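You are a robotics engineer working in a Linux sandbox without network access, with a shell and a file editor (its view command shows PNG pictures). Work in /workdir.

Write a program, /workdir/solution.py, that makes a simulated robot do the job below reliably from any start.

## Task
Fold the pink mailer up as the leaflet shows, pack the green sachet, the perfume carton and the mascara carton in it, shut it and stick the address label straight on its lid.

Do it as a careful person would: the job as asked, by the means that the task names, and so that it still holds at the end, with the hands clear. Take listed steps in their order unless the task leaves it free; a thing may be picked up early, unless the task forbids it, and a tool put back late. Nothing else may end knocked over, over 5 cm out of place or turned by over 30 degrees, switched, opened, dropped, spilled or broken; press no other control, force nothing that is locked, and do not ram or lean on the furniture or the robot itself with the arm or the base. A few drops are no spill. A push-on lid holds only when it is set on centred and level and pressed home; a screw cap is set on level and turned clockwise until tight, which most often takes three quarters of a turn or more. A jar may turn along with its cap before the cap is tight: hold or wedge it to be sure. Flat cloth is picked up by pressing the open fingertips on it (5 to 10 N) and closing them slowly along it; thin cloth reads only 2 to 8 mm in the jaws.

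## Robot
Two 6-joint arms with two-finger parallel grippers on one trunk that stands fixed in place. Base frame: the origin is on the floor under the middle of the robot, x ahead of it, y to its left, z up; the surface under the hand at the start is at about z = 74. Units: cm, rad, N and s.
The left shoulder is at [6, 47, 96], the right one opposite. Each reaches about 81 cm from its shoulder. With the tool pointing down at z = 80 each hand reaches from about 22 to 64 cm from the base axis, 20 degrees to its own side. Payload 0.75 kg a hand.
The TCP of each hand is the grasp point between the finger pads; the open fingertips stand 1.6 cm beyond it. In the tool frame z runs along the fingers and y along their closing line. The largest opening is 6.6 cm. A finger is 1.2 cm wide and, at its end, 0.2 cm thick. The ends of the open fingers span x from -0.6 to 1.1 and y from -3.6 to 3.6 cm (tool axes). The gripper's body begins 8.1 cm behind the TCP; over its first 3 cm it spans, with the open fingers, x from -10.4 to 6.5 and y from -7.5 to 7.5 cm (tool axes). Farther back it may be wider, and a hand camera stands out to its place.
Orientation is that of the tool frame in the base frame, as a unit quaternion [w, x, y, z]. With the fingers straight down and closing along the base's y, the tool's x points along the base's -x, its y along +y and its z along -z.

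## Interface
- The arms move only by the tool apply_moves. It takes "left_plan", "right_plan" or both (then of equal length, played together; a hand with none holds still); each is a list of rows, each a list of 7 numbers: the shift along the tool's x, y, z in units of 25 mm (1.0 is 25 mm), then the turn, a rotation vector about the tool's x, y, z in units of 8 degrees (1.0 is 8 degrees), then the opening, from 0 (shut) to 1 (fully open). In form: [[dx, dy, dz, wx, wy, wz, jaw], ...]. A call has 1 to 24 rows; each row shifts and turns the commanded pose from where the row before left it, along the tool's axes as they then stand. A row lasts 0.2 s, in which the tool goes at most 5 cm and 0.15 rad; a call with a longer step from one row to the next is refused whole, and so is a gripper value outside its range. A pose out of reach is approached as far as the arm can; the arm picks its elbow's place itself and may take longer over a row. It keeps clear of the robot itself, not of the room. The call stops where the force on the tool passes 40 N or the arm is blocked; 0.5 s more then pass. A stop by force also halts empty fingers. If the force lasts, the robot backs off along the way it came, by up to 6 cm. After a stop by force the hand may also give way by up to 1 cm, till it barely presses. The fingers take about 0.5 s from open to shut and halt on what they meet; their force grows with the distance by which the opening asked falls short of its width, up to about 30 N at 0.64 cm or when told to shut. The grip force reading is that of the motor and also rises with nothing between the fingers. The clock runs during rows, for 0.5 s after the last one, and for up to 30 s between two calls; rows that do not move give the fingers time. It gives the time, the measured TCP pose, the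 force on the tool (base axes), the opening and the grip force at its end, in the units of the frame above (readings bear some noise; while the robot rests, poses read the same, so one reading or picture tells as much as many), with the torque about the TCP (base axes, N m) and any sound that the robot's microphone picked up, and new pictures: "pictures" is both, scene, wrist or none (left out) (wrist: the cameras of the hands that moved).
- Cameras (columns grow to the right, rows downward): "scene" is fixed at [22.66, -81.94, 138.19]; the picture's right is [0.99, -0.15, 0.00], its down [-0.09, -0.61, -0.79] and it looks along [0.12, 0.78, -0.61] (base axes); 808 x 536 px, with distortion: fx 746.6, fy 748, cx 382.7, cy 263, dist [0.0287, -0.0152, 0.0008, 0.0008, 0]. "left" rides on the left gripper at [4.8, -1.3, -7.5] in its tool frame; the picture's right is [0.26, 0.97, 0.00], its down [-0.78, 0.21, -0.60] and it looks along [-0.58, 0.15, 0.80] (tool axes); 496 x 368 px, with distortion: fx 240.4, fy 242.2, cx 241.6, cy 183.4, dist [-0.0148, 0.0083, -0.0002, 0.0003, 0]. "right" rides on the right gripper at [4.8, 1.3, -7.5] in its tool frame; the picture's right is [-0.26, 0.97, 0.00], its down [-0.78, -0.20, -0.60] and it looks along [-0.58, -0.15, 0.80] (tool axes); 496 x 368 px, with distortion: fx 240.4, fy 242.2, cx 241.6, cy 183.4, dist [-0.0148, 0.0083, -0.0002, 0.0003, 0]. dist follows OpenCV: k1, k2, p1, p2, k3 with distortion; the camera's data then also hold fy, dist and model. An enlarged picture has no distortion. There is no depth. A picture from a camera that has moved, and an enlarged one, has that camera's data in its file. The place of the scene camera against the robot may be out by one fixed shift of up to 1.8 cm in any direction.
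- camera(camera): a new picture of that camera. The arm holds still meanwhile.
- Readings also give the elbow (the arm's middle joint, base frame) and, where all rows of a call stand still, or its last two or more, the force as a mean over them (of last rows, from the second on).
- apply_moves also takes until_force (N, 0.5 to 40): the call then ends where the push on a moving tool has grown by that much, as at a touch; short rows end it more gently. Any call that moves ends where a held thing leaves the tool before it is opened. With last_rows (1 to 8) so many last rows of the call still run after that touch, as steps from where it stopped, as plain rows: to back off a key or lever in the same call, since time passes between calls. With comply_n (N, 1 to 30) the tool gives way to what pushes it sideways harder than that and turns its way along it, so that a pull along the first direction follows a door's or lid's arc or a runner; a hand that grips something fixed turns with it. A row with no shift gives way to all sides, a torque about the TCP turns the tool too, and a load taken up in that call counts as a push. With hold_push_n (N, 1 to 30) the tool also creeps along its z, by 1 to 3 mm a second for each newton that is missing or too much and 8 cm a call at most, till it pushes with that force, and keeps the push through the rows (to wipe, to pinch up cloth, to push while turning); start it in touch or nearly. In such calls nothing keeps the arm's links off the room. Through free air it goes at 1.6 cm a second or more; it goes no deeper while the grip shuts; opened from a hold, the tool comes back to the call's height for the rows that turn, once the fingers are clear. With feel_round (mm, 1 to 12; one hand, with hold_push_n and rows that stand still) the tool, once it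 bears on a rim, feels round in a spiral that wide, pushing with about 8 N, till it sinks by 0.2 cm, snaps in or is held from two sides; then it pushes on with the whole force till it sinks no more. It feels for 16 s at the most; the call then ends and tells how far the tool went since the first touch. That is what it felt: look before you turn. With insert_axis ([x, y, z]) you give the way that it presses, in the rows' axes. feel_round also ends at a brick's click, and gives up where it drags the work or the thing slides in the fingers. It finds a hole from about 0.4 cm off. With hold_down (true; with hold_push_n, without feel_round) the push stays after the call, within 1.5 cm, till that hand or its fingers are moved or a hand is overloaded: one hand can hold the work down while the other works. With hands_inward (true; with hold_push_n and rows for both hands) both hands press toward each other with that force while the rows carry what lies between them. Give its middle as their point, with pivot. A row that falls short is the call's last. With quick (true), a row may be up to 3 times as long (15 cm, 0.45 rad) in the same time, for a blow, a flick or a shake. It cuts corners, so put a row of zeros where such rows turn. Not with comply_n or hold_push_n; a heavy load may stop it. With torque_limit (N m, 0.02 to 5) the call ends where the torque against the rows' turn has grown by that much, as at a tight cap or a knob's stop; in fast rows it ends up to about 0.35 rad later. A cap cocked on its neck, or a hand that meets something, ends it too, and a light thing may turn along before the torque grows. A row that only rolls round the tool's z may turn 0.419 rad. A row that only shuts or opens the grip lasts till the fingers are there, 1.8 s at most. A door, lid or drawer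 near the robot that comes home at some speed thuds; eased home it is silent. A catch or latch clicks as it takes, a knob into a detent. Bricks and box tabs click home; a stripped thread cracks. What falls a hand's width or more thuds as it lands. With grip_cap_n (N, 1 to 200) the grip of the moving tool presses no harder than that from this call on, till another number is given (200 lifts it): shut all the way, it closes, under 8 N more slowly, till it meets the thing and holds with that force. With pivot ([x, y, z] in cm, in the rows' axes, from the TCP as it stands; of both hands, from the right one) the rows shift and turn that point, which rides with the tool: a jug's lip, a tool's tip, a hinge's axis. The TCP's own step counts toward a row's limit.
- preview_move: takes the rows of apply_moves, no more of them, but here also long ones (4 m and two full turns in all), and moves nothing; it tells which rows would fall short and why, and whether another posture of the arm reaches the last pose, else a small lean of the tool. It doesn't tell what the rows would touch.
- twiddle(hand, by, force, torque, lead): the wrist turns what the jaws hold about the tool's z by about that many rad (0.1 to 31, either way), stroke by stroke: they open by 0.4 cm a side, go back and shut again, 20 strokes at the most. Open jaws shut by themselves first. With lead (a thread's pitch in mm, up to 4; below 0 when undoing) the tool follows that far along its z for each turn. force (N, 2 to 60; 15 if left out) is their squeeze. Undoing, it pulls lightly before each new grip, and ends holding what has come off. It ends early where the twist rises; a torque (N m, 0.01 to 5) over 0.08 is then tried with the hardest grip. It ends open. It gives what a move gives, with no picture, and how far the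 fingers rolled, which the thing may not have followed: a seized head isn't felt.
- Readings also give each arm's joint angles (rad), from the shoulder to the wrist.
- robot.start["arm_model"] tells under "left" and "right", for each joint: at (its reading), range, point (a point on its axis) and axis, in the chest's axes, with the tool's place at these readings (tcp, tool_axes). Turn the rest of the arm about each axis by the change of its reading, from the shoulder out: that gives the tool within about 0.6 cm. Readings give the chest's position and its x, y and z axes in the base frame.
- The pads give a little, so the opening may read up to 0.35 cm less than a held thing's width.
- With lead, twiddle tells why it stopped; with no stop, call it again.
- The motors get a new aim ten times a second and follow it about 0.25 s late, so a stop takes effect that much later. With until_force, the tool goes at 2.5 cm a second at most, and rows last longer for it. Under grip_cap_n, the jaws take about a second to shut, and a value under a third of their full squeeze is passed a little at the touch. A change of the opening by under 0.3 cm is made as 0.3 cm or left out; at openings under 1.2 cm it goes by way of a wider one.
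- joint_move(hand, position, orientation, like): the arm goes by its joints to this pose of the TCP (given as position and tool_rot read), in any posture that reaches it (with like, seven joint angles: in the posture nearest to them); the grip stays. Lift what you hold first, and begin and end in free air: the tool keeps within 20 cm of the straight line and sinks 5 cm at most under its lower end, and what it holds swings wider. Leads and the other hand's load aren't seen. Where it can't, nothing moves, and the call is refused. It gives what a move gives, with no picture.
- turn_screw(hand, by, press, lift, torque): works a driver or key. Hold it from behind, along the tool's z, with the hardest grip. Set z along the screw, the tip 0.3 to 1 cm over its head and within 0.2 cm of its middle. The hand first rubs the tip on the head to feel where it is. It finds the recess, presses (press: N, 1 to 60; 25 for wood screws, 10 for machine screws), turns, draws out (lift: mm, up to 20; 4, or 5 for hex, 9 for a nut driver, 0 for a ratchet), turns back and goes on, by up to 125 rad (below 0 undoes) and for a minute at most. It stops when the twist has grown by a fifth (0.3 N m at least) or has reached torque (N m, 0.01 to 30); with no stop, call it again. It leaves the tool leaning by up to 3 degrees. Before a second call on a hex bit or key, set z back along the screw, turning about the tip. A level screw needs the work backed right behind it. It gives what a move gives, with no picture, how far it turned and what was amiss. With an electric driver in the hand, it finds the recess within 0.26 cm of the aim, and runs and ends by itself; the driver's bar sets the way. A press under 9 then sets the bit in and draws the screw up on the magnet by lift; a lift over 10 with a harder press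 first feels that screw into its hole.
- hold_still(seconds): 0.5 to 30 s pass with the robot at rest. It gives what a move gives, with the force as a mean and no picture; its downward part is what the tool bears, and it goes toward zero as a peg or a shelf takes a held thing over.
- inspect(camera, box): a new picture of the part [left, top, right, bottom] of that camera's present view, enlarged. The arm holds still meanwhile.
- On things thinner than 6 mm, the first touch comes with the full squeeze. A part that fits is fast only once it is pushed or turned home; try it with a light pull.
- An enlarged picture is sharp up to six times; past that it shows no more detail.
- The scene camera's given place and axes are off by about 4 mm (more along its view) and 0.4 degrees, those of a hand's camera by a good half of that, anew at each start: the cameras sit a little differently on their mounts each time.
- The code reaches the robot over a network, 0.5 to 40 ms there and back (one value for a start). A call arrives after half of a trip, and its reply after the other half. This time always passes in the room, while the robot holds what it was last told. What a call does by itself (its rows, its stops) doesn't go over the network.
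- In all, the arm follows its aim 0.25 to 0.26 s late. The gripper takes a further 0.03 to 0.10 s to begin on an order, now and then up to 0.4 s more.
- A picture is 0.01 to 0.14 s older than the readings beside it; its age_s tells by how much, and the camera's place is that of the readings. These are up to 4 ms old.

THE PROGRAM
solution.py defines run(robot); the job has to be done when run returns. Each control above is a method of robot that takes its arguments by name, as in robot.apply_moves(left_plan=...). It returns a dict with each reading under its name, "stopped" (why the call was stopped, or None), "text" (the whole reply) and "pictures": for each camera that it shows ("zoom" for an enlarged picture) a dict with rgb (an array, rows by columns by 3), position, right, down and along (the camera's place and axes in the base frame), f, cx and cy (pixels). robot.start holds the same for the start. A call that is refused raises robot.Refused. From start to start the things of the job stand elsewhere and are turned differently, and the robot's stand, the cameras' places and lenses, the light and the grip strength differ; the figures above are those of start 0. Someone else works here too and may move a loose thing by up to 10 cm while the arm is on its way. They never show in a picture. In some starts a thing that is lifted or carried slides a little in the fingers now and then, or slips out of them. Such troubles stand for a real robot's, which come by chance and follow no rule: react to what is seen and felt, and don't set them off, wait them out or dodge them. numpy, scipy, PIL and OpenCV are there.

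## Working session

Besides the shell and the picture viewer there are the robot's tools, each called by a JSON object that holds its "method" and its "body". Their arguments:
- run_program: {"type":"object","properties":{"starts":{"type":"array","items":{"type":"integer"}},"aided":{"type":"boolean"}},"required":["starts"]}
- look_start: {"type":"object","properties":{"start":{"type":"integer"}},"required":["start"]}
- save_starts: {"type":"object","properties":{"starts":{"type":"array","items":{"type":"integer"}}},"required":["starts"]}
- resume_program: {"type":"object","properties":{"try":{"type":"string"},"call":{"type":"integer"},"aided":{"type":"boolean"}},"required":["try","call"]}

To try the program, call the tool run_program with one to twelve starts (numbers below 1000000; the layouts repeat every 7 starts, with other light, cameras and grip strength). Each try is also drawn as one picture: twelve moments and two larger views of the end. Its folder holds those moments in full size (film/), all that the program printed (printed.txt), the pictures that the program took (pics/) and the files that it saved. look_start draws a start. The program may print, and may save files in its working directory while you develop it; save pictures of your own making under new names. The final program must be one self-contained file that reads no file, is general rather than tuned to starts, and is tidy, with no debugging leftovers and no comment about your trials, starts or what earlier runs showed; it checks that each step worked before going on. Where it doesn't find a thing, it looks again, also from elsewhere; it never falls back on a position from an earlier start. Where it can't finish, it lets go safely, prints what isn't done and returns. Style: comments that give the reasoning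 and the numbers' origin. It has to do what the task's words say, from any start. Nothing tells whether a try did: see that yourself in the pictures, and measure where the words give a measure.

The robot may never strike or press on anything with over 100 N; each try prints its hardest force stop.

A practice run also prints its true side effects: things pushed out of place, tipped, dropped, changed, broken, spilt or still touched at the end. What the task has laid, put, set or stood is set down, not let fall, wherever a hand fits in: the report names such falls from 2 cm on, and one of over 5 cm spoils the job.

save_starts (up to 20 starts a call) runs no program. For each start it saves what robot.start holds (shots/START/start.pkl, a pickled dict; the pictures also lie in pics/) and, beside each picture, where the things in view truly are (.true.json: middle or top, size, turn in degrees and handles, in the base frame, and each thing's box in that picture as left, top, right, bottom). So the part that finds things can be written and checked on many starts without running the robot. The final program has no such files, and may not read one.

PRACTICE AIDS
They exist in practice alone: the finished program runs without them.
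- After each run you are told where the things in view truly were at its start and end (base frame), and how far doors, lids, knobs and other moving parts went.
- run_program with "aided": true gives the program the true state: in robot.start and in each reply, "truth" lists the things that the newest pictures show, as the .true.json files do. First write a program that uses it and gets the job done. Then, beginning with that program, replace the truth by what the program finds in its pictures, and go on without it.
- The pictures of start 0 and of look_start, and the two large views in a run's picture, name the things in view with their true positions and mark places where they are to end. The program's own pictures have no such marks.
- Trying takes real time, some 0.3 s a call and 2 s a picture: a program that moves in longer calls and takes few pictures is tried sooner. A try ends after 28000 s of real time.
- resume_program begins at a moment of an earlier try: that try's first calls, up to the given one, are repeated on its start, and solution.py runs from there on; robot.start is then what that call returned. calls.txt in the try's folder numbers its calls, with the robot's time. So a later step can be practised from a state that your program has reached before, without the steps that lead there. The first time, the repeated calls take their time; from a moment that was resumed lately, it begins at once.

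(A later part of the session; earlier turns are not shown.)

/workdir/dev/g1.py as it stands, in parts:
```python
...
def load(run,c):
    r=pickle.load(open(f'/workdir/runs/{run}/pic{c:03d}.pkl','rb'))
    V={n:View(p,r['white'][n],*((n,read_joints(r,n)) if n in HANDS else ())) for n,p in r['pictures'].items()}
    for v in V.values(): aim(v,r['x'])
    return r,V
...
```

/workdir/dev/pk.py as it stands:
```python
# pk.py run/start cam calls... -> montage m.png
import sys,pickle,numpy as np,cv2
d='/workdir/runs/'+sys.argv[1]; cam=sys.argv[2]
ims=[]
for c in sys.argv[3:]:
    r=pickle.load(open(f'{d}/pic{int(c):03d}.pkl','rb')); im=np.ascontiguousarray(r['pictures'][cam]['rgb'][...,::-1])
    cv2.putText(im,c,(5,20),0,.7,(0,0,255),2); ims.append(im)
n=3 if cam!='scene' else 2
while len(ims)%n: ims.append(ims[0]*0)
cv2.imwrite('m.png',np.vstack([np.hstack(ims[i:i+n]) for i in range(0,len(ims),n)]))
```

```bash
cd /workdir/runs; for s in 067_start120 067_start123 067_start126 065_start110 065_start113 065_start114 065_start116; do echo "== $s"; grep "calibrate<" $s/log.txt | tail -1 | cut -c1-120; awk '/done: shut the mailer/{f=1} f' $s/log.txt | grep "label" | cut -c1-200 | sed -n 4,9p; done; grep "calibrate<" 067_start125/log.txt | tail -1 | cut -c1-120; cd ../dev; python pk.py 067_start125 left 271 273 280 281
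```

```text
== 067_start120
5 15 calibrate<find_blank l 8.6 11.4 14.9 F 2 -4 -1 w0.0/23;  | 35.0 -4.4 29.8
235 655 take_label<stick_label l -8.5 35.8 8.2 F -3 -3 2 w6.5/0;  | 35.7 2.4 -14.0
236 658 take_label<stick_label l -8.3 35.6 8.8 F -3 1 5 w0.0/32;  | 35.7 2.4 -14.0 <address -4.9 36.2 8.5 y-109.0 t0>
237 661 take_label<stick_label l -4.7 35.5 18.7 F 5 2 -2 w0.0/32;  | 35.7 2.4 -14.0 <address -2.3 36.1 16.2 y-108.0 t49>
238 665 stick_label<achieve l -0.5 -1.5 15.0 F -1 1 3 w0.0/32;  | 35.7 2.4 -14.0 <address 1.8 -0.7 12.4 y-103.0 t50>
239 667 stick_label<achieve l -2.2 -1.7 9.2 F 2 -1 3 w0.0/32; r 3.1 15.8 14.3 F 1 -1 2 w0.0/25;  | 35.7 2.4 -14.0 <address 1.1 -1.1 8.2 y-103.0 t19>
240 670 stick_label<achieve r 3.2 2.0 6.5 F -3 7 15 w0.0/25;  | 35.7 2.4 -14.0 <address 1.1 -1.1 8.1 y-103.0 t25>
== 067_start123
5 15 calibrate<find_blank l 7.2 12.4 15.1 F 1 -2 -2 w0.0/25;  | 35.2 2.4 23.4
235 658 take_label<stick_label l -14.8 34.5 8.3 F -2 -1 4 w6.5/0;  | 35.9 2.4 -16.2
236 660 take_label<stick_label l -14.2 34.6 8.9 F 1 -1 6 w0.0/31;  | 35.9 2.4 -16.2 <address -10.9 35.4 8.6 y-98.0 t1>
237 664 take_label<stick_label l -11.2 35.0 18.7 F 5 2 -3 w0.0/31;  | 35.9 2.4 -16.2 <address -9.0 35.6 16.2 y-98.0 t49>
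238 667 stick_label<achieve l -0.5 -1.6 15.0 F 0 0 3 w0.0/32;  | 35.9 2.4 -16.2 <address 1.8 -1.3 12.3 y-106.0 t50>
239 671 stick_label<achieve l -2.2 -1.6 9.0 F 2 0 3 w0.0/31; r 3.2 15.9 14.4 F 1 -0 1 w0.0/26;  | 35.9 2.4 -16.2 <address 1.1 -1.4 8.1 y-106.0 t17>
240 674 stick_label<achieve r 3.0 1.9 6.5 F -1 6 14 w0.0/26;  | 35.9 2.4 -16.2 <address 1.0 -1.4 8.0 y-106.0 t20>
== 067_start126
5 14 calibrate<find_blank l 8.7 11.3 15.0 F 1 -5 -1 w0.0/25;  | 34.6 -5.7 30.9
269 748 take_label<stick_label l -13.1 30.3 8.0 F -2 0 4 w6.6/0;  | 36.3 3.1 -16.7
270 751 take_label<stick_label l -12.5 30.5 8.9 F 3 2 4 w0.0/33;  | 36.3 3.1 -16.7 <address -10.0 32.9 8.6 y-73.0 t0>
271 755 take_label<stick_label l -10.0 32.6 18.6 F 4 2 -2 w0.0/33;  | 36.3 3.1 -16.7 <address -8.4 34.3 16.3 y-72.0 t49>
272 758 stick_label<achieve l -0.8 -1.8 14.9 F 0 0 3 w0.0/33;  | 36.3 3.1 -16.7 <address 1.5 -1.3 12.4 y-106.0 t51>
273 761 stick_label<achieve l -2.1 -1.7 9.0 F 1 0 1 w0.0/33; r 2.9 15.9 14.2 F 1 -2 1 w0.0/25;  | 36.3 3.1 -16.7 <address 1.2 -1.2 8.2 y-106.0 t19>
274 764 stick_label<achieve r 3.2 2.0 6.6 F 0 4 12 w0.0/25;  | 36.3 3.1 -16.7 <address 1.1 -1.3 8.1 y-106.0 t25>
== 065_start110
5 15 calibrate<place_blank l -5.8 12.8 15.1 F 8 -1 -1 w0.0/19;  | 36.6 3.9 -32.6
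249 678 take_label<stick_label l -7.6 34.6 7.9 F -3 -2 3 w5.1/0;  | 36.3 2.8 -17.4
250 679 take_label<stick_label l -5.8 34.5 7.8 F -4 -2 3 w5.1/0;  | 36.3 2.8 -17.4
251 681 take_label<stick_label l -5.7 34.5 8.4 F 0 1 -3 w0.0/25;  | 36.3 2.8 -17.4 <address -2.9 35.3 8.5 y-104.0 t0>
252 684 take_label<stick_label l -2.5 34.8 18.7 F 6 3 -3 w0.0/24;  | 36.3 2.8 -17.4 <address -0.6 35.4 16.6 y-104.0 t49>
253 688 stick_label<achieve l -0.5 -2.0 15.0 F 1 -1 3 w0.0/25;  | 36.3 2.8 -17.4 <address 1.4 -1.4 12.8 y-107.0 t50>
254 692 stick_label<achieve l -2.1 -1.8 9.0 F 2 -0 2 w0.0/25; r 3.0 16.0 14.5 F 1 0 3 w0.0/19;  | 36.3 2.8 -17.4 <address 0.8 -1.4 8.3 y-107.0 t21>
== 065_start113
5 15 calibrate<place_blank l 8.5 11.4 14.9 F 2 -8 -1 w0.0/26;  | 35.1 -4.4 29.8
238 657 take_label<stick_label l -12.2 34.5 7.8 F -2 -2 2 w5.1/0;  | 36.4 3.2 -17.2
239 658 take_label<stick_label l -10.4 34.6 7.7 F -3 -2 2 w5.1/0;  | 36.4 3.2 -17.2
240 660 take_label<stick_label l -10.2 34.5 8.6 F -2 -0 2 w0.0/31;  | 36.4 3.2 -17.2 <address -7.1 34.9 8.5 y-110.0 t1>
241 663 take_label<stick_label l -7.0 34.5 18.6 F 5 3 -2 w0.0/30;  | 36.4 3.2 -17.2 <address -4.9 34.8 16.2 y-109.0 t49>
242 666 stick_label<achieve l -0.6 -1.7 14.9 F 1 -0 3 w0.0/31;  | 36.4 3.2 -17.2 <address 1.5 -1.3 12.5 y-108.0 t50>
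243 669 stick_label<achieve l -1.9 -1.6 9.2 F 1 -0 3 w0.0/30; r 3.1 16.0 14.4 F 3 -3 0 w0.0/26;  | 36.4 3.2 -17.2 <address 1.3 -1.4 8.2 y-107.0 t20>
== 065_start114
5 14 calibrate<place_blank l 3.2 14.0 15.1 F 6 -7 -1 w0.0/24;  | 37.0 -1.5 5.1
233 630 take_label<stick_label l -11.2 33.4 7.9 F -3 -2 3 w5.1/0;  | 35.9 2.9 -15.8
234 632 take_label<stick_label l -9.5 33.4 7.8 F -4 -2 3 w5.1/0;  | 35.9 2.9 -15.8
235 634 take_label<stick_label l -9.2 33.5 8.8 F -0 -1 2 w0.0/33;  | 35.9 2.9 -15.8 <address -6.4 34.2 9.3 y-104.0 t40>
236 637 take_label<stick_label l -6.1 33.6 18.7 F 5 2 -2 w0.0/33;  | 35.9 2.9 -15.8 <address -3.7 34.1 16.1 y-104.0 t49>
237 641 stick_label<achieve l -0.8 -1.7 14.6 F -1 1 2 w0.0/33;  | 35.9 2.9 -15.8 <address 1.6 -1.3 11.9 y-106.0 t51>
238 644 stick_label<achieve l -2.2 -1.7 9.0 F 2 0 3 w0.0/33; r 3.4 16.0 14.4 F 1 0 2 w0.0/26;  | 35.9 2.9 -15.8 <address 1.3 -1.4 8.1 y-106.0 t17>
== 065_start116
5 15 calibrate<place_blank l 7.4 12.3 15.1 F 3 -5 -1 w0.0/23;  | 35.2 2.4 23.4
238 651 take_label<stick_label l -11.9 37.5 17.2 F -5 -1 -0 w6.6/0;  | 36.2 2.7 -16.0
239 657 take_label<stick_label l -16.6 33.7 11.8 F -0 -2 2 w5.1/0;  | 36.2 2.7 -16.0
240 658 take_label<stick_label l -16.2 34.0 8.0 F -2 -1 3 w5.1/0;  | 36.2 2.7 -16.0
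241 659 take_label<stick_label l -14.4 34.2 7.8 F -2 -2 3 w5.1/0;  | 36.2 2.7 -16.0
242 661 take_label<stick_label l -14.3 34.3 8.3 F -1 1 0 w0.0/33;  | 36.2 2.7 -16.0 <address -11.6 34.9 8.5 y-99.0 t0>
243 664 take_label<stick_label l -11.1 34.6 18.6 F 4 2 -3 w0.0/33;  | 36.2 2.7 -16.0 <address -9.4 35.0 16.7 y-99.0 t49>
5 15 calibrate<find_blank l -1.4 14.1 15.0 F 5 -3 -2 w0.0/18;  | 35.6 2.8 -12.8Traceback (most recent call last):
  File "/workdir/dev/pk.py", line 6, in <module>
    r=pickle.load(open(f'{d}/pic{int(c):03d}.pkl','rb')); im=np.ascontiguousarray(r['pictures'][cam]['rgb'][...,::-1])
                  ~~~~^^^^^^^^^^^^^^^^^^^^^^^^^^^^^^^^^
FileNotFoundError: [Errno 2] No such file or directory: '/workdir/runs/067_start125/pic271.pkl'
```

```bash
cd /workdir/dev; cat pk.py; ls ../runs/067_start120/pic2[34]*.pkl ../runs/067_start126/pic27*.pkl; python pk.py 067_start120 left 232 233 238 249
```

```text
# pk.py run/start cam calls... -> montage m.png
import sys,pickle,numpy as np,cv2
d='/workdir/runs/'+sys.argv[1]; cam=sys.argv[2]
ims=[]
for c in sys.argv[3:]:
    r=pickle.load(open(f'{d}/pic{int(c):03d}.pkl','rb')); im=np.ascontiguousarray(r['pictures'][cam]['rgb'][...,::-1])
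    cv2.putText(im,c,(5,20),0,.7,(0,0,255),2); ims.append(im)
n=3 if cam!='scene' else 2
while len(ims)%n: ims.append(ims[0]*0)
cv2.imwrite('m.png',np.vstack([np.hstack(ims[i:i+n]) for i in range(0,len(ims),n)]))
../runs/067_start120/pic230.pkl
../runs/067_start120/pic231.pkl
../runs/067_start120/pic232.pkl
../runs/067_start120/pic233.pkl
../runs/067_start120/pic238.pkl
../runs/067_start120/pic249.pkl
../runs/067_start126/pic272.pkl
```

View /workdir/dev/m.png

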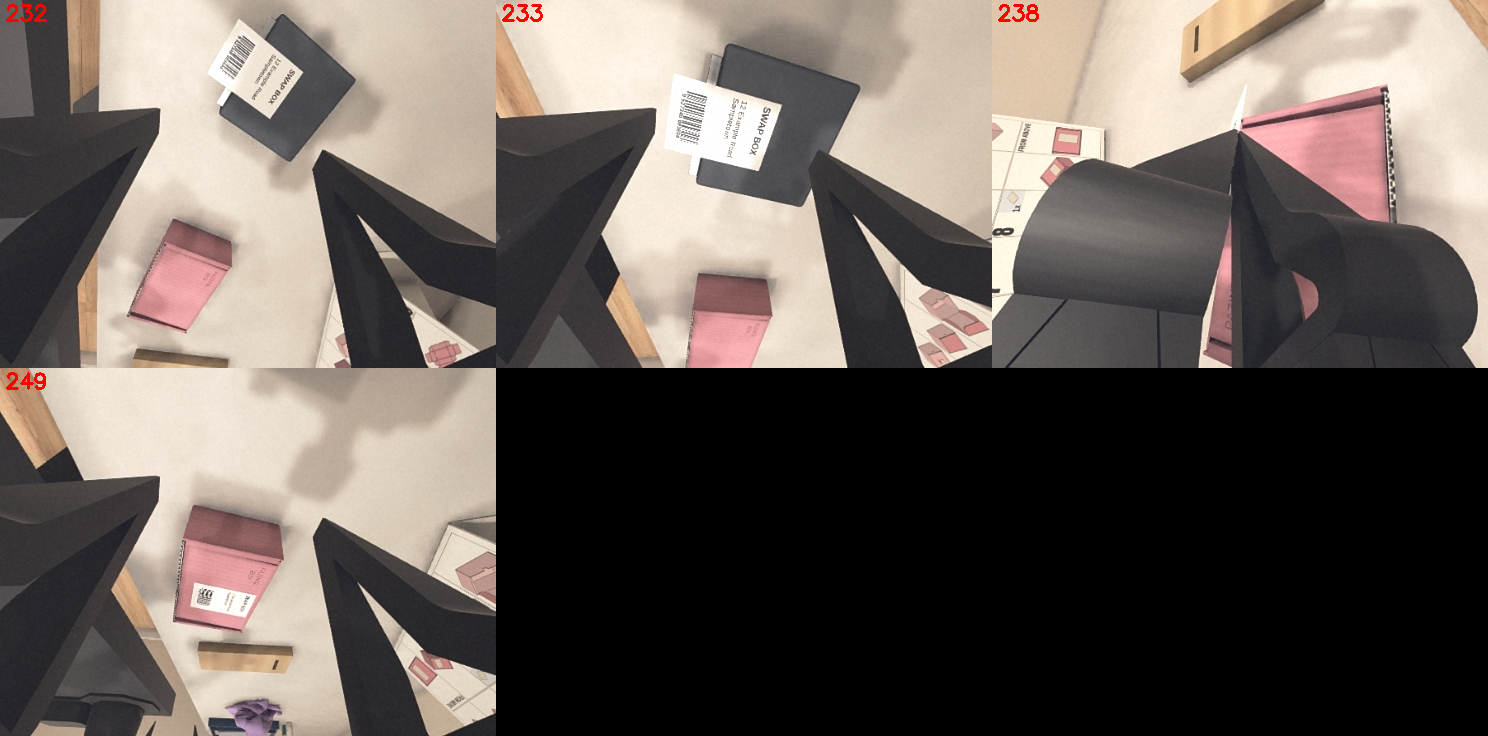

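```bash
cd /workdir/dev; python - <<'EOF'
import pickle,cv2,numpy as np
ims=[]
for d,c in (('067_start120',238),('067_start126',272)):
    r=pickle.load(open(f'/workdir/runs/{d}/pic{c:03d}.pkl','rb'))
    a=r['pictures']['right']['rgb'][...,::-1]; b=cv2.resize(r['pictures']['scene']['rgb'][...,::-1],(555,368))
    ims.append(np.hstack([a,b]))
cv2.imwrite('m.png',np.vstack(ims))
EOF
```

```text
(no output)
```

View /workdir/dev/m.png

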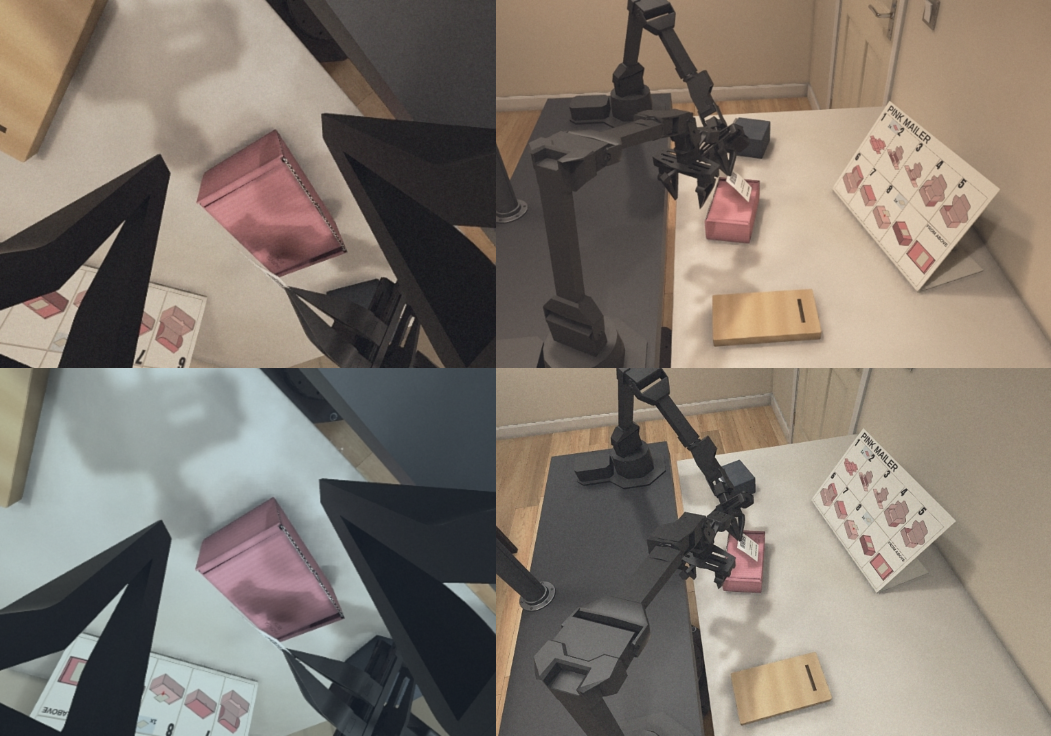

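```bash
cd /workdir/runs; for s in 067_start120 067_start121 067_start123 067_start125 065_start110 065_start112; do echo "== $s"; grep -o "^[0-9]* [0-9]* [a-z_]*<[a-z_]* l [^;]*w0\.[0-3]/[0-9]*" $s/log.txt | awk '{split($3,a,"<"); printf "%s:%s ", substr(a[1],1,7), substr($NF,2)}' | sed 's/0\.0\///g' | cut -c1-1000; echo; done
```

```text
== 067_start120
calibra:23 park:25 park:25 park:25 raise_b:0.2/32 raise_b:0.2/32 raise_b:0.2/32 raise_b:0.3/32 raise_b:0.2/32 park:24 fold_ea:24 fold_ea:25 fold_ea:25 fold_ea:25 fold_ea:25 straigh:23 park:25 lift_ed:25 pry:25 pry:24 pry:25 pry:25 pry:25 lift_ed:25 lift_si:25 roll_si:25 lock_si:25 park:25 lift_si:0.2/32 lift_si:0.2/32 lift_si:0.2/32 lift_si:0.3/32 lift_si:0.2/32 raise_s:25 raise_s:26 grip_fl:0.2/32 crease_:0.2/32 crease_:0.2/32 crease_:0.2/32 take_la:32 take_la:32 stick_l:32 stick_l:32 

== 067_start121
calibra:19 park:20 park:20 raise_b:0.2/16 raise_b:0.3/17 raise_b:0.3/18 raise_b:0.2/16 park:20 fold_ea:18 fold_ea:18 fold_ea:18 fold_ea:17 fold_ea:17 straigh:20 park:20 lift_ed:20 pry:20 pry:20 pry:20 pry:19 pry:20 lift_ed:19 lift_si:19 roll_si:20 lock_si:19 park:18 lift_si:0.2/25 lift_si:0.2/25 lift_si:0.2/21 lift_si:0.3/22 lift_si:0.3/21 raise_s:17 raise_s:17 lock_si:0 lock_si:20 lock_si:20 lock_si:20 park:20 park:20 park:20 park:20 park:19 park:20 park:20 park:19 park:19 park:20 park:19 park:19 park:18 park:20 park:19 park:20 park:20 park:19 park:20 park:19 park:18 park:20 park:20 park:20 

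== 067_start123
calibra:25 park:25 park:26 park:25 raise_b:0.2/33 raise_b:0.2/33 raise_b:0.2/34 raise_b:0.3/33 raise_b:0.2/32 park:26 fold_ea:26 fold_ea:26 fold_ea:25 fold_ea:24 fold_ea:23 straigh:25 park:26 lift_ed:25 pry:24 pry:24 pry:24 pry:24 pry:24 lift_ed:25 lift_si:24 roll_si:24 lock_si:25 park:26 lift_si:0.2/33 lift_si:0.2/33 lift_si:0.2/33 lift_si:0.2/33 lift_si:0.2/33 raise_s:26 raise_s:25 grip_fl:0.2/33 crease_:0.2/33 crease_:0.2/33 crease_:0.2/32 take_la:31 take_la:31 stick_l:32 stick_l:31 

== 067_start125
calibra:18 park:17 park:17 park:16 raise_b:0.2/22 raise_b:0.2/22 raise_b:0.3/21 raise_b:0.2/22 park:16 fold_ea:17 fold_ea:17 fold_ea:16 fold_ea:16 straigh:15 park:17 lift_ed:17 pry:16 pry:17 pry:0 lift_ed:0 pry:0 pry:0 pry:0.1/1 pry:0 pry:0 lift_ed:0 lift_si:0 roll_si:0 lock_si:0 park:18 lift_si:0.2/22 lift_si:0.2/22 lift_si:0.2/22 lift_si:0.3/22 lift_si:0.3/22 raise_s:15 raise_s:16 lock_si:11 lock_si:18 lock_si:17 lock_si:8 park:16 raise_s:17 raise_s:17 raise_s:17 grip_fl:0.2/22 crease_:0.2/22 crease_:0.2/22 crease_:0.2/23 take_la:20 take_la:21 take_la:20 take_la:17 

== 065_start110
calibra:19 park:19 raise_b:0.2/25 raise_b:0.2/25 raise_b:0.3/25 raise_b:0.3/25 raise_b:0.2/25 fold_ea:0.3/0 fold_ea:20 fold_ea:19 fold_ea:19 fold_ea:19 straigh:19 park:20 lift_ed:19 pry:19 pry:20 pry:20 pry:20 pry:20 lift_ed:20 lift_si:20 roll_si:20 lock_si:20 park:19 lift_si:0.2/25 lift_si:0.2/25 lift_si:0.2/25 lift_si:0.2/25 lift_si:0.2/25 lift_si:0.2/25 lift_si:0.2/25 raise_s:20 raise_s:19 grip_fl:0.2/25 crease_:0.2/25 crease_:0.2/25 crease_:0.2/25 take_la:25 take_la:24 stick_l:25 stick_l:25 

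== 065_start112
calibra:23 park:24 park:26 raise_b:0.2/32 raise_b:0.2/33 raise_b:0.2/32 raise_b:0.3/33 fold_ea:26 fold_ea:26 fold_ea:26 fold_ea:25 fold_ea:26 fold_ea:26 fold_ea:24 fold_ea:24 straigh:26 park:26 lift_ed:24 pry:24 pry:24 pry:24 pry:24 pry:24 lift_ed:24 lift_si:24 roll_si:24 lock_si:24 park:26 lift_si:0.2/33 lift_si:0.2/33 lift_si:0.2/33 lift_si:0.2/34 lift_si:0.2/32 raise_s:26 raise_s:25 grip_fl:0.2/33 crease_:0.2/33 crease_:0.2/33 crease_:0.2/33 
```

```bash
cd /workdir/runs; for s in 067_start121 067_start122 067_start125 067_start120; do echo "== $s"; awk '/done: find/{f=1} /done: raise/{exit} f' $s/log.txt | grep -v "park\|== mark\|LOOK\|back_off" | cut -c1-175 | awk '/lift_edge<crease_wing/{f=1} f' | awk '/raise_back/{n++} n<=4||/!!/' | head -24 | sed 's/; the commanded pose is now the measured one//; s/the force on the tool passed its limit at//'; done
```

```text
== 067_start121
18 60 lift_edge<crease_wing l 17.3 11.6 4.4 F -9 7 2 w6.6/0; r 17.3 3.3 2.8 F -9 7 3 w0.0/19;  | 36.3 1.4 1.3
19 63 pry<lift_edge l 17.0 11.5 0.2 F -10 7 11 w6.6/1; r 17.3 3.3 0.1 F 0 0 20 w0.0/19;  | 36.4 1.4 1.4
20 64 pry<lift_edge l 16.8 10.4 0.2 F -11 21 11 w6.6/2; r 17.4 3.3 0.1 F -4 9 20 w0.0/18;  | 36.4 1.5 1.4
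21 66 pry<lift_edge l 17.1 10.1 1.7 F 10 6 -1 w6.6/1; r 17.4 3.4 0.1 F -5 12 19 w0.0/18; Lw=16 | 36.5 1.6 0.8
22 67 pry<lift_edge l 15.5 5.7 4.2 F -8 5 2 w6.6/0; r 17.6 3.4 0.2 F -3 7 19 w0.0/18; Lw=12 | 36.6 1.7 0.4
23 70 lift_edge<crease_wing l 17.2 11.4 5.9 F -1 -0 -3 w6.6/0; r 16.9 3.4 2.2 F 9 -7 -4 w0.0/19;  | 36.4 1.7 -0.0
25 81 raise_back<achieve l 16.2 15.5 11.8 F 0 -0 2 w6.6/0; r 0.5 -2.8 2.4 F -2 7 2 w0.0/19;  | 36.4 1.7 0.0
26 84 raise_back<achieve l 16.2 14.9 11.5 F 3 -1 1 w6.6/0;  | 36.4 1.7 0.0
  !! ['stopped in row 17 (left hand):  40 N (the readings are from after the stop)']
27 88 raise_back<achieve l 17.6 10.6 2.8 F 2 -2 0 w6.6/0; r 0.4 -2.7 0.1 F -2 3 2 w0.0/19;  | 36.5 1.8 -0.2
>> trouble with the back wall: stopped in row 17 (left hand):  40 N (the readings are from after the stop); the commanded pose is now 
31 104 lift_edge<crease_wing l 17.1 11.8 5.6 F -8 7 1 w6.6/0; r 17.0 2.7 2.9 F -8 5 2 w0.0/19;  | 36.1 1.5 0.2
32 107 pry<lift_edge l 17.2 11.7 0.3 F -9 6 11 w6.6/1; r 16.8 2.9 0.2 F -6 4 20 w0.0/19;  | 36.1 1.5 0.4
33 108 pry<lift_edge l 17.0 10.1 0.3 F -9 14 10 w6.6/1; r 16.8 2.9 0.2 F -1 6 16 w0.0/19;  | 36.2 1.6 0.4
34 110 pry<lift_edge l 16.9 8.2 3.0 F 1 5 -1 w6.6/1; r 16.8 3.0 0.1 F -6 9 19 w0.0/19; Lw=52 | 36.2 1.6 0.3
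35 112 lift_edge<crease_wing l 17.3 11.8 5.8 F -1 0 -3 w6.6/0; r 16.6 3.1 2.4 F 9 -6 -6 w0.0/19; Lw=26 | 36.0 1.5 -0.2
37 123 raise_back<achieve l 16.2 15.9 11.8 F 2 -2 1 w6.6/0; r 0.1 -3.2 3.3 F -1 6 4 w0.0/19;  | 36.0 1.5 -0.2
== 067_start122
32 87 lift_edge<crease_wing l 17.0 11.5 3.7 F -7 6 1 w6.6/0; r 17.0 2.8 3.2 F -9 5 2 w0.0/25;  | 37.5 1.4 1.5
33 89 pry<lift_edge l 16.9 11.4 0.3 F -13 10 18 w6.6/0; r 16.8 3.0 0.0 F 4 -3 14 w0.0/25;  | 37.5 1.4 1.6
34 91 pry<lift_edge l 17.2 10.4 0.3 F -14 21 19 w6.6/1; r 16.7 2.8 0.0 F -4 8 17 w0.0/25;  | 37.6 1.5 1.4
35 93 pry<lift_edge l 17.2 10.2 1.0 F 13 5 -3 w6.6/0; r 16.8 2.8 0.1 F -1 6 16 w0.0/25; Lw=8 | 37.6 1.5 1.2
36 94 pry<lift_edge l 17.4 9.9 2.1 F -7 18 2 w6.6/0; r 16.8 2.8 0.0 F 4 3 15 w0.0/25; Lw=20 | 37.7 1.5 0.9
37 96 lift_edge<crease_wing l 16.9 11.4 4.8 F 0 0 -3 w6.6/0; r 16.5 3.0 2.3 F 6 -3 -4 w0.0/26; Lw=4 | 37.4 1.4 0.6
38 99 pry<lift_edge l 16.9 11.3 0.3 F -16 10 21 w6.6/0; r 16.6 3.0 0.0 F 3 -2 18 w0.0/25;  | 37.5 1.4 0.7
39 100 pry<lift_edge l 17.1 10.2 0.3 F -14 22 19 w6.6/0; r 16.6 3.0 0.0 F 1 5 16 w0.0/25;  | 37.4 1.5 0.6
40 103 pry<lift_edge l 17.1 10.1 1.3 F 9 3 -3 w6.6/1; r 16.6 3.0 0.1 F -1 5 19 w0.0/24; Lw=15 | 37.5 1.5 0.6
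41 104 pry<lift_edge l 17.2 8.1 3.1 F -2 8 2 w6.6/0; r 16.7 3.1 0.1 F -4 7 19 w0.0/25; Lw=52 | 37.6 1.7 -0.4
42 106 lift_edge<crease_wing l 17.1 11.4 5.1 F -1 -0 -4 w6.6/0; r 16.2 3.3 1.9 F 1 -0 -4 w0.0/25; Lw=32 | 37.4 1.6 -0.7
44 117 raise_back<achieve l 16.0 15.5 10.9 F -2 1 1 w6.6/0; r -0.1 -3.1 3.1 F -2 6 5 w0.0/23;  | 37.4 1.6 -0.8
45 120 raise_back<achieve l 15.9 15.0 10.7 F 3 -1 -0 w6.6/0;  | 37.4 1.6 -0.8
  !! ['stopped in row 19 (left hand):  40 N (the readings are from after the stop)']
46 125 raise_back<achieve l 18.2 10.1 2.8 F 4 -2 -1 w6.6/0; r -0.2 -3.0 0.2 F -1 3 4 w0.0/24;  | 37.4 1.6 -0.7
>> trouble with the back wall: stopped in row 19 (left hand):  40 N (the readings are from after the stop); the commanded pose is now 
50 141 lift_edge<crease_wing l 17.3 11.4 7.4 F -7 6 2 w6.6/0; r 16.8 2.9 2.9 F -7 5 2 w0.0/25;  | 36.9 1.4 -0.2
52 152 raise_back<achieve l 16.4 16.2 11.9 F 1 -1 1 w6.6/0; r -0.1 -3.2 3.1 F -1 7 3 w0.0/25;  | 36.9 1.4 -0.2
== 067_start125
18 61 lift_edge<crease_wing l 17.2 11.3 4.5 F -8 6 1 w6.6/0; r 17.1 3.2 2.7 F -12 6 3 w0.0/17;  | 37.0 1.8 2.1
19 64 pry<lift_edge l 16.9 11.2 0.3 F -6 5 12 w6.6/0; r 17.0 3.2 0.0 F 1 -0 19 w0.0/17;  | 37.1 1.8 2.2
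20 65 pry<lift_edge l 17.1 10.5 0.3 F -14 23 13 w6.6/0; r 17.1 3.0 0.1 F -5 10 19 w0.0/17;  | 37.1 2.0 2.1
21 67 pry<lift_edge l 17.4 10.2 1.7 F 10 6 -1 w6.6/0; r 17.2 3.1 0.1 F -3 10 18 w0.0/17; Lw=14 | 37.3 2.1 1.4
22 69 pry<lift_edge l 17.7 9.2 3.5 F -8 18 6 w6.6/0; r 17.3 3.2 0.1 F -3 6 18 w0.0/18; Lw=36 | 37.4 2.2 0.5
23 71 lift_edge<crease_wing l 17.2 11.3 5.7 F 0 -0 -4 w6.6/0; r 17.0 3.3 2.1 F 12 -7 -5 w0.0/18; Lw=13 | 37.3 2.2 0.2
25 82 raise_back<achieve l 16.3 15.4 11.8 F 0 -1 2 w6.6/0; r 0.2 -2.8 2.8 F -2 7 3 w0.0/17;  | 37.3 2.2 0.2
26 85 raise_back<achieve l 16.3 14.9 11.5 F 1 0 1 w6.6/0;  | 37.3 2.2 0.2
  !! ['stopped in row 18 (left hand):  40 N (the readings are from after the stop)']
27 89 raise_back<achieve l 17.0 9.2 2.8 F -1 -1 1 w6.5/0; r 0.2 -2.8 0.3 F -1 3 2 w0.0/18; Lw=16 | 37.3 2.3 0.1
>> trouble with the back wall: stopped in row 18 (left hand):  40 N (the readings are from after the stop); the commanded pose is now 
33 116 lift_edge<crease_wing l 17.5 12.0 6.0 F -7 7 1 w6.6/0; r 16.7 2.9 2.9 F -11 6 1 w0.0/18;  | 37.1 1.6 2.1
34 118 pry<lift_edge l 17.2 12.0 0.2 F -11 9 11 w6.6/0; r 16.7 2.8 0.1 F -2 1 17 w0.0/17;  | 37.1 1.6 1.9
35 120 pry<lift_edge l 17.1 10.1 0.3 F -8 14 8 w6.6/1; r 16.6 2.8 0.1 F -7 8 18 w0.0/17;  | 37.1 1.6 1.9
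36 122 pry<lift_edge l 17.3 9.0 2.4 F -3 9 0 w6.6/0; r 16.6 2.7 0.2 F -4 8 19 w0.0/18; Lw=40 | 37.1 1.6 1.9
37 124 lift_edge<crease_wing l 17.5 11.9 6.0 F -0 -0 -3 w6.6/0; r 16.5 2.8 2.2 F 13 -6 -5 w0.0/18; Lw=22 | 37.0 1.6 1.8
39 135 raise_back<achieve l 16.4 16.1 11.9 F 2 -1 1 w6.6/0; r -0.1 -3.1 3.2 F -3 8 3 w0.0/16;  | 37.0 1.6 1.7
== 067_start120
21 73 lift_edge<crease_wing l 17.0 11.4 4.6 F -8 6 2 w6.6/0; r 17.4 3.3 2.6 F -10 5 4 w0.0/25;  | 36.3 1.6 1.5
22 76 pry<lift_edge l 16.9 11.5 0.2 F -11 8 10 w6.6/0; r 17.2 3.4 0.2 F -3 1 17 w0.0/25;  | 36.3 1.6 1.5
23 77 pry<lift_edge l 16.9 10.4 0.2 F -13 22 12 w6.6/0; r 17.2 3.2 0.0 F -7 11 19 w0.0/25;  | 36.4 1.8 1.5
24 79 pry<lift_edge l 17.1 10.2 1.4 F 9 6 -1 w6.6/0; r 17.4 3.3 0.1 F 1 7 18 w0.0/25; Lw=13 | 36.5 1.9 0.7
25 80 pry<lift_edge l 17.5 9.3 3.1 F -9 18 6 w6.6/1; r 17.4 3.4 0.1 F -1 6 18 w0.0/25; Lw=32 | 36.7 2.1 -0.2
26 82 lift_edge<crease_wing l 17.0 11.4 5.6 F -1 1 -4 w6.6/0; r 17.2 3.6 2.1 F 11 -6 -4 w0.0/25; Lw=11 | 36.5 2.0 -0.5
28 93 raise_back<achieve l 16.1 15.5 11.5 F 3 -2 2 w6.6/0; r 0.2 -2.8 2.5 F -2 7 3 w0.0/25;  | 36.5 2.0 -0.5
29 97 raise_back<achieve l 16.3 14.8 11.5 F 2 0 2 w6.6/0;  | 36.5 2.0 -0.5
30 101 raise_back<achieve l 16.6 6.4 2.8 F -7 7 5 w6.6/0; r 0.1 -2.8 0.2 F -3 5 18 w0.0/25; B=3 Lw=24 | 36.5 2.1 -0.6
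31 105 raise_back<achieve l -0.8 7.7 9.8 F 6 -3 -6 w6.6/0; B=106 Lid=4 Lw=13 | 36.5 2.1 -0.7
```

```bash
cd /workdir/runs; for s in 067_start122 067_start125; do echo "== $s"; grep -B3 -A3 "row 6 " $s/log.txt | grep -v ">>" | cut -c1-190 | sed 's/; the commanded pose is now the measured one//; s/the force on the tool passed its limit at//' | head -12; done; grep -h "LOOK" 067_start12[0-6]/log.txt 065_start11*/log.txt | grep -o "[LR]w [-0-9]*/[-0-9]*?*" | awk '{split($2,a,"/"); if (a[2]+0<30) print}' | sort | uniq -c | sort -rn | head -30 | tr '\n' ';'; grep -h "passed its limit" 06[57]_start1*/log.txt | grep -c '!!'
```

```text
== 067_start122
   LOOK 0.2s pose err -0.2 0.2 -0.0 |  | unseen []
10 33 pry<lift_edge l -10.0 3.2 0.1 F -3 6 9 w6.6/0; r 4.6 -0.4 0.1 F -5 4 20 w0.0/25;  | 38.9 0.8 1.1
11 34 pry<lift_edge l -8.5 3.4 0.2 F -16 10 6 w6.6/0; r 4.6 -0.4 0.2 F 5 -0 16 w0.0/25;  | 38.9 0.8 0.9
  !! ['stopped in row 6 (right hand):  40 N (the readings are from after the stop)']
12 36 pry<lift_edge l -8.2 3.2 1.4 F -1 2 2 w6.6/0; r 4.7 -0.3 0.2 F 0 -0 1 w0.0/25;  | 39.3 0.7 0.9
13 38 lift_edge<crease_front l -10.0 3.1 5.1 F 1 1 -4 w6.6/0; r 4.0 -0.6 2.6 F 5 -4 -5 w0.0/25;  | 39.1 0.5 0.9
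   LOOK 0.3s pose err -0.3 0.2 -0.0 |  | unseen []
14 41 pry<lift_edge l -10.0 3.1 0.1 F -3 8 14 w6.6/0; r 4.3 -0.5 0.2 F -1 -0 15 w0.0/25;  | 39.1 0.5 0.9
== 067_start125
   LOOK 0.4s pose err 0.1 -0.2 -0.2 |  | unseen []
107 335 pry<lift_edge l -1.1 3.2 0.2 F -1 -1 20 w0.0/16; r -0.3 20.4 0.1 F -4 5 8 w6.6/0;  | 36.8 3.2 -0.0
108 337 pry<lift_edge l -1.1 3.3 0.2 F -4 11 20 w0.0/17; r -0.5 19.1 0.1 F -6 18 8 w6.6/0;  | 36.8 3.2 -0.3
  !! ['stopped in row 6 (left hand):  40 N (the readings are from after the stop)']
109 338 pry<lift_edge l -0.9 3.0 0.4 F 0 -0 -0 w0.0/0; r -0.2 18.7 1.2 F -0 1 2 w6.6/0; Rt=1 Ri=1 | 36.9 3.6 0.2
110 341 lift_edge<crease_side l -1.0 2.8 2.9 F -0 -0 -4 w0.0/0; r -0.2 19.5 8.5 F -0 1 -4 w6.6/0;  | 36.8 3.8 0.0
   LOOK 0.9s pose err 0.1 -0.2 0.0 |  | unseen ['Rt', 'Ri']
111 344 pry<lift_edge l -1.3 3.0 0.2 F -2 1 21 w0.0/0; r -0.3 20.7 0.0 F -8 7 14 w6.6/0;  | 36.8 3.8 0.0
      1 Lw 4/7?;      1 Lw 3/7?;      1 Lw 3/6?;      1 Lw 2/7?;      1 Lw 12/8;16
```

```bash
cd /workdir/dev; cat sim.py | head -90; cat chk.sh mk.sh; sed -n 45,100p p1_motion.py
```

```text
"""offline check: python dev/sim.py script.py [layout] ; prints reach, singularity and clearances of every play()"""
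import sys,json,glob
for f in ('p1_motion','p2_model','p3_view','p4_belief','p4b_things','p5_rig','p5b_park','p6_fold','p7_shut','p8_goods','p9_job','d_truth'): exec(compile(open(f'/workdir/dev/{f}.py').read(),f,'exec'))
def boxes(jaw):
    B={'rail':((-3.6,-7.5,-10.3),(2.5,7.5,-7.5)),'cube':((2.5,-2.4,-9.2),(6.2,2.4,-6.8)),'brkt':((-11.5,-2.5,-14),(-6.5,2.5,-9.5)),'arm':((-6.5,-1.5,-15),(-3,1.5,-12)),'motor':((-3.3,-3.3,-22),(3.3,3.3,-10))}
    for s in(1,-1):
        for z0,z1,hx,y in((-1.5,-.3,1.15,1.25),(-2.8,-1.5,1.5,1.75),(-4,-2.8,1.9,2.15),(-7.5,-4,2.5,2.5)):
            a,b=sorted((s*(3.3*jaw+.2),s*(3.3*jaw+y))); B[f'fin{s}{z0}']=((.2-hx,a,z0),(.2+hx,b,z1))
    return B
def cloud(lo,hi,d=1.0): return np.array(list(product(*[np.linspace(a,b,max(2,int((b-a)/d)+1)) for a,b in zip(lo,hi)])))
def sdf(P,lo,hi):
    q=np.abs(P-(vec(*lo)+hi)/2)-(vec(*hi)-lo)/2; return (norm(np.maximum(q,0),axis=1)+np.minimum(q.max(1),0)).min()
GRID=[]
for o,(n,off) in zip(OUTLINE,SIDES):
    g=cloud(o.min(0),o.max(0),.6); g=g[(g@n.T>=off-.02).all(1)]; GRID.append(np.r_[np.unique(g,axis=0),o])
OBS={'stand':cloud((10,-50,80),(17.5,50,83.3),2),'block':cloud((26,-40,76.4),(54,-26.5,76.4),2),'cartons':cloud((29,-39,78.1),(44,-28,78.1),1.5),'sachet':cloud((45,-37,76),(51,-29,82.4),1.5),'feeder':cloud((31,32,74),(54,46,81.5),2),'leaflet':cloud((66,-20,74),(66,20,74),2)}
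SHORT={n:(n[0].upper() if n[0] in 'lr' and ' ' in n else '')+{'front':'F','back':'B','lid':'Lid','flap':'Flap','outer':'o','top':'t','inner':'i','front ear':'fe','back ear':'be','wing':'w','floor':''}[n.split(' ',1)[1] if ' ' in n else n] for n in NAMES}
class Fake:
    class Refused(Exception): pass
    def __init__(s): s.start=pickle.load(open(f'/workdir/shots/{LAY}/start.pkl','rb'))
LIM=float(os.environ.get("LIM",.8)); LAY=int(sys.argv[1]); FIRST=int(sys.argv[2]) if len(sys.argv)>2 else 0; LAST=int(sys.argv[3]) if len(sys.argv)>3 else 99
TRUTH={t['name']:t for f in glob.glob(f'/workdir/shots/{LAY}/pics/*.true.json') for t in (lambda d:d if isinstance(d,list) else d['things'])(json.load(open(f)))}
class Sim(Rig):
    fake=0
    def __init__(s,robot):
        s.track={h:[] for h in HANDS}; s.t=0; s.way={}; super().__init__(robot)
        m=TRUTH['pink mailer']; s.belief.x[:3]=*m['centre'][:2],rad(m['yaw']+90)
    def pose(s,h): return (s.way[h].tip,s.way[h].R) if h in s.way else super().pose(h)
    def width(s,h): return s.fake
    def add_row(s,h,tip,R,jaw,push):
        super().add_row(h,tip,R,jaw,push); s.track[h]+=[(tip,R,jaw,s.q[h],s.rows[h][-1][:2])]*(len(s.rows[h])-len(s.track[h]))
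    def pause(s,n):
        super().pause(n)
        for h in HANDS: w=s.way[h]; s.track[h]+=[(w.tip,w.R,w.jaw,s.q[h],s.rows[h][-1][:2] if s.rows[h] else 0)]*(len(s.rows[h])-len(s.track[h]))
    def call(s,name,**k): s.t+=k.get('seconds',0); return {'stopped':None,'text':''}
    def look(s,**k): s.play(); s.t+=1; s.belief.worked={}
    def glance(s,**k): s.play(); s.t+=1; return {'left':None,'right':None,'scene':None}
    def play(s,*a,**k):
        s.pause(0)
        n=len(s.rows['left']); s.t+=n*.2+.5*np.ceil(n/24); R,t=placed(s.belief.x[BOX]); before=getattr(s,'shape',s.belief.x[BOX].copy()); s.shape=s.belief.x[BOX].copy()
        out={}
        def note(key,d,i):
            if d<out.get(key,(9,))[0]: out[key]=(d,i)
        for i in sorted(set(list(range(0,n,2))+[n-1])) if n and not s.quiet else []:
            for h in HANDS:
                tip,A,jaw,q,C=s.track[h][i]; p=tip-A@TIP; Bx=boxes(jaw); loc=lambda P:(P-p)@A
                note(h[0]+' q5',abs(q[4])*3,i); note(h[0]+' q2',(1.2-q[1])*30,i); note(h[0]+' reach',60-norm(p-HAND*A[:,2]-SHOULDER[h])-1,i); note(h[0]+' q46',(3.03-max(abs(q[3]),abs(q[5])))*6,i)
                if i: note(h[0]+' qdot',3-10*abs(q-s.track[h][i-1][3]).max()+1,i)
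                o=HANDS[h=='left']; t2,A2,j2,_,C2=s.track[o][i]; other=np.concatenate([cloud(*b,2) for b in boxes(j2).values()])@A2.T+t2-A2@TIP
                oc=((other-t2+A2@TIP)@A2@C2[1].T+C2[0]-C[0])@C[1]
                for nm,(lo,hi) in Bx.items():
                    nm=nm[:3] if nm[:3]=='fin' else nm
                    note(f'{h[0]} {nm}-table',(cloud(lo,hi,99)@A.T+p)[:,2].min()-74+(.6 if nm=='fin' else 0),i)
                    if h=='left': note(f'l {nm}-other',sdf(loc(other),lo,hi),i); note(f'l {nm}-cmd',sdf(oc,lo,hi)-.5,i)
                    for on,P in OBS.items(): note(f'{h[0]} {nm}-{on}',sdf(loc(P),lo,hi),i)
                    if i==n-1 or s.whole:
                        for j in range(17):
                            if abs(R[j,2,2])<.999 or t[j,2]>75: note(f'{h[0]} {nm}-{SHORT[NAMES[j]]}',sdf(loc(GRID[j]@R[j].T+t[j]),lo,hi)-.15,i)
        fr=sys._getframe(1); fr=fr.f_back if fr.f_code.co_name in('look','glance') else fr
        if any(d<LIM for d,i in out.values()): print(f'{fr.f_code.co_name}:{fr.f_lineno}<{fr.f_back.f_code.co_name} rows {n}',' '.join(f'[{k} {d:.1f}@{i}]' for k,(d,i) in out.items() if d<LIM))
        if n: s.command={h:s.rows[h][-1][:2] for h in HANDS}
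        s.jaw={h:s.way[h].jaw for h in HANDS}
        s.rows={h:[] for h in HANDS}; s.track={h:[] for h in HANDS}
    whole=True
def calibrate(rig):
    for place, lean in CALIBRATION_POSES:
        rig.plan({hand: [rig.at(hand, place, lean, 1, frame=(rig.frame()[0], np.eye(3)))] for hand in HANDS}); rig.play()
def check_pinch(*a): pass
def holds_label(rig): return True
def locate_good(views,good,shapes=None):
    t=TRUTH[good.name]; size,level=good.shapes[0]; RIG.fake=size[0]
    return Sight(vec(*t['centre'][:2],74+level+size[2]),rad((t['yaw']+45)%90-45),size)
def locate_label(*a):
    t=TRUTH['address label']; return vec(*t['centre'][:2],rad(t['yaw']+90))
def is_packed(rig,good):
    for place,lean in eval(re.search(r'for place, lean in (.*):\n        rig.plan\(\{"right": \[rig.at\("right", \(-3',open('/workdir/dev/p8_goods.py').read())[1]):
        rig.plan({"right": [rig.at("right", (-3, 16, 15), lean, 1), rig.at("right", place, lean, 1)]}); rig.play()
    return True
_stick=stick_label; STUCK=[]
def stick_label(rig): _stick(rig); STUCK.append(1)
def label_on_lid(rig): return vec(0,0,0) if STUCK else None
_lock=lock_side
def lock_side(rig,hand):
    c=rig.clicks; play=rig.play
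    def p(*a,**k):
        if k.get('grip_cap_n')==9 and not (FAIL and hand=='right'): rig.clicks+=2
        play(*a,**k)
    rig.play=p
    try: _lock(rig,hand)
    finally: del rig.play
#!/bin/bash
# chk.sh layout firstjob lastjob
cd /workdir/dev; python sim.py "$@" 2>&1 | sed -E 's/ \[[lr] fin-[A-Za-z]{1,4} (0\.[0-9]|-0\.[0-4])@[0-9]+\]//g' | grep -v 'rows [0-9]*$' | cut -c1-300
#!/bin/bash
# dev build: parts + logging harness + optional scripts
cd /workdir/dev; cat p1_motion.py p2_model.py p3_view.py p4_belief.py p4b_things.py p5_rig.py p5b_park.py p6_fold.py p7_shut.py p8_goods.py p9_job.py d_truth.py d_dev.py "$@" > ../solution.py
python -c "import ast;ast.parse(open('/workdir/solution.py').read())"


def tool(azimuth, tilt, roll=0):
    """Fingers lean by tilt from straight down toward azimuth. With roll 0 the hand camera hangs
    underneath and the jaws close sideways; with roll +-90 one finger is below the other."""
    return rz(-rad(azimuth)) @ ry(-rad(tilt)) @ DOWN @ rz(-rad(roll))


SHOULDER = {"left": vec(6, 47, 96), "right": vec(6, -47, 96)}
SIDE = {"left": 1, "right": -1}
UPPER, FORE, HAND = vec(5.96, 0, 30), 30.0, 19.97
LOWEST, HIGHEST = vec(-3.03, -1.79, 0.3, -3.03, -1.81, -3.03), vec(3.03, 1.2, 3.08, 3.03, 2.17, 3.03)
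STIFFNESS = vec(80, 260, 185, 37, 75, 37)
LAG = vec(4, 11.5, 9.5, 3, 3, 5) * 1e-3
SAG = vec(0, 5.5, -1.5, 0, 0, 0) * 1e-3


def chain(hand, q):
    """TCP, tool axes, and each joint's point and axis, for angles counted the same way on both arms."""
    R = rz(q[0]); p = SHOULDER[hand]
    points, axes = [p, p], [R[:, 2], R[:, 1]]
    R = R @ ry(q[1]); p = p + R @ UPPER
    points.append(p); axes.append(R[:, 1])
    R = R @ ry(q[2]); p = p + FORE * R[:, 2]
    points += [p, p, p]; axes.append(R[:, 2])
    R = R @ rz(q[3]); axes.append(R[:, 1])
    R = R @ ry(q[4]); axes.append(R[:, 2])
    R = R @ rz(q[5])
    return p + HAND * R[:, 2], R, np.array(points), np.array(axes)


def joints(hand, p, R, near=None):
    """Elbow-up inverse of chain(). The arm stretches toward a wrist place that is out of its reach."""
    w = p - HAND * R[:, 2] - SHOULDER[hand]
    upper, crank = norm(UPPER), np.arctan2(UPPER[0], UPPER[2])
    c = (w @ w - upper ** 2 - FORE ** 2) / (2 * upper * FORE)
    bend, yaw = np.arccos(np.clip(c, -0.97, 0.99)), np.arctan2(w[1], w[0])
    lift = np.arctan2(np.hypot(w[0], w[1]), w[2]) - np.arctan2(FORE * np.sin(bend), upper + FORE * np.cos(bend)) - crank
    M = (rz(yaw) @ ry(lift + bend + crank)).T @ R
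    a, b, c = np.arctan2(M[1, 2], M[0, 2]), np.arccos(np.clip(M[2, 2], -1, 1)), np.arctan2(M[2, 1], -M[2, 0])
    q = vec(yaw, lift, bend + crank, a, b, c)
    if near is not None:
        other = q + vec(0, 0, 0, np.pi, -2 * b, np.pi)
        both = [near + (x - near + np.pi) % (2 * np.pi) - np.pi for x in (q, other)]
        q = min(both, key=lambda x: norm(x - near))
    return q


def read_joints(reply, hand):
    a, s = reply[hand + "_joint angles"], -SIDE[hand]
    return vec(s * a[0], a[1], a[3], s * a[4], a[5], s * a[6])


def read_pose(reply, hand):
    w, x, y, z = reply[hand + "_tool_rot"]
    return vec(*reply[hand + "_position"]), Rotation.from_quat([x, y, z, w]).as_matrix()
```

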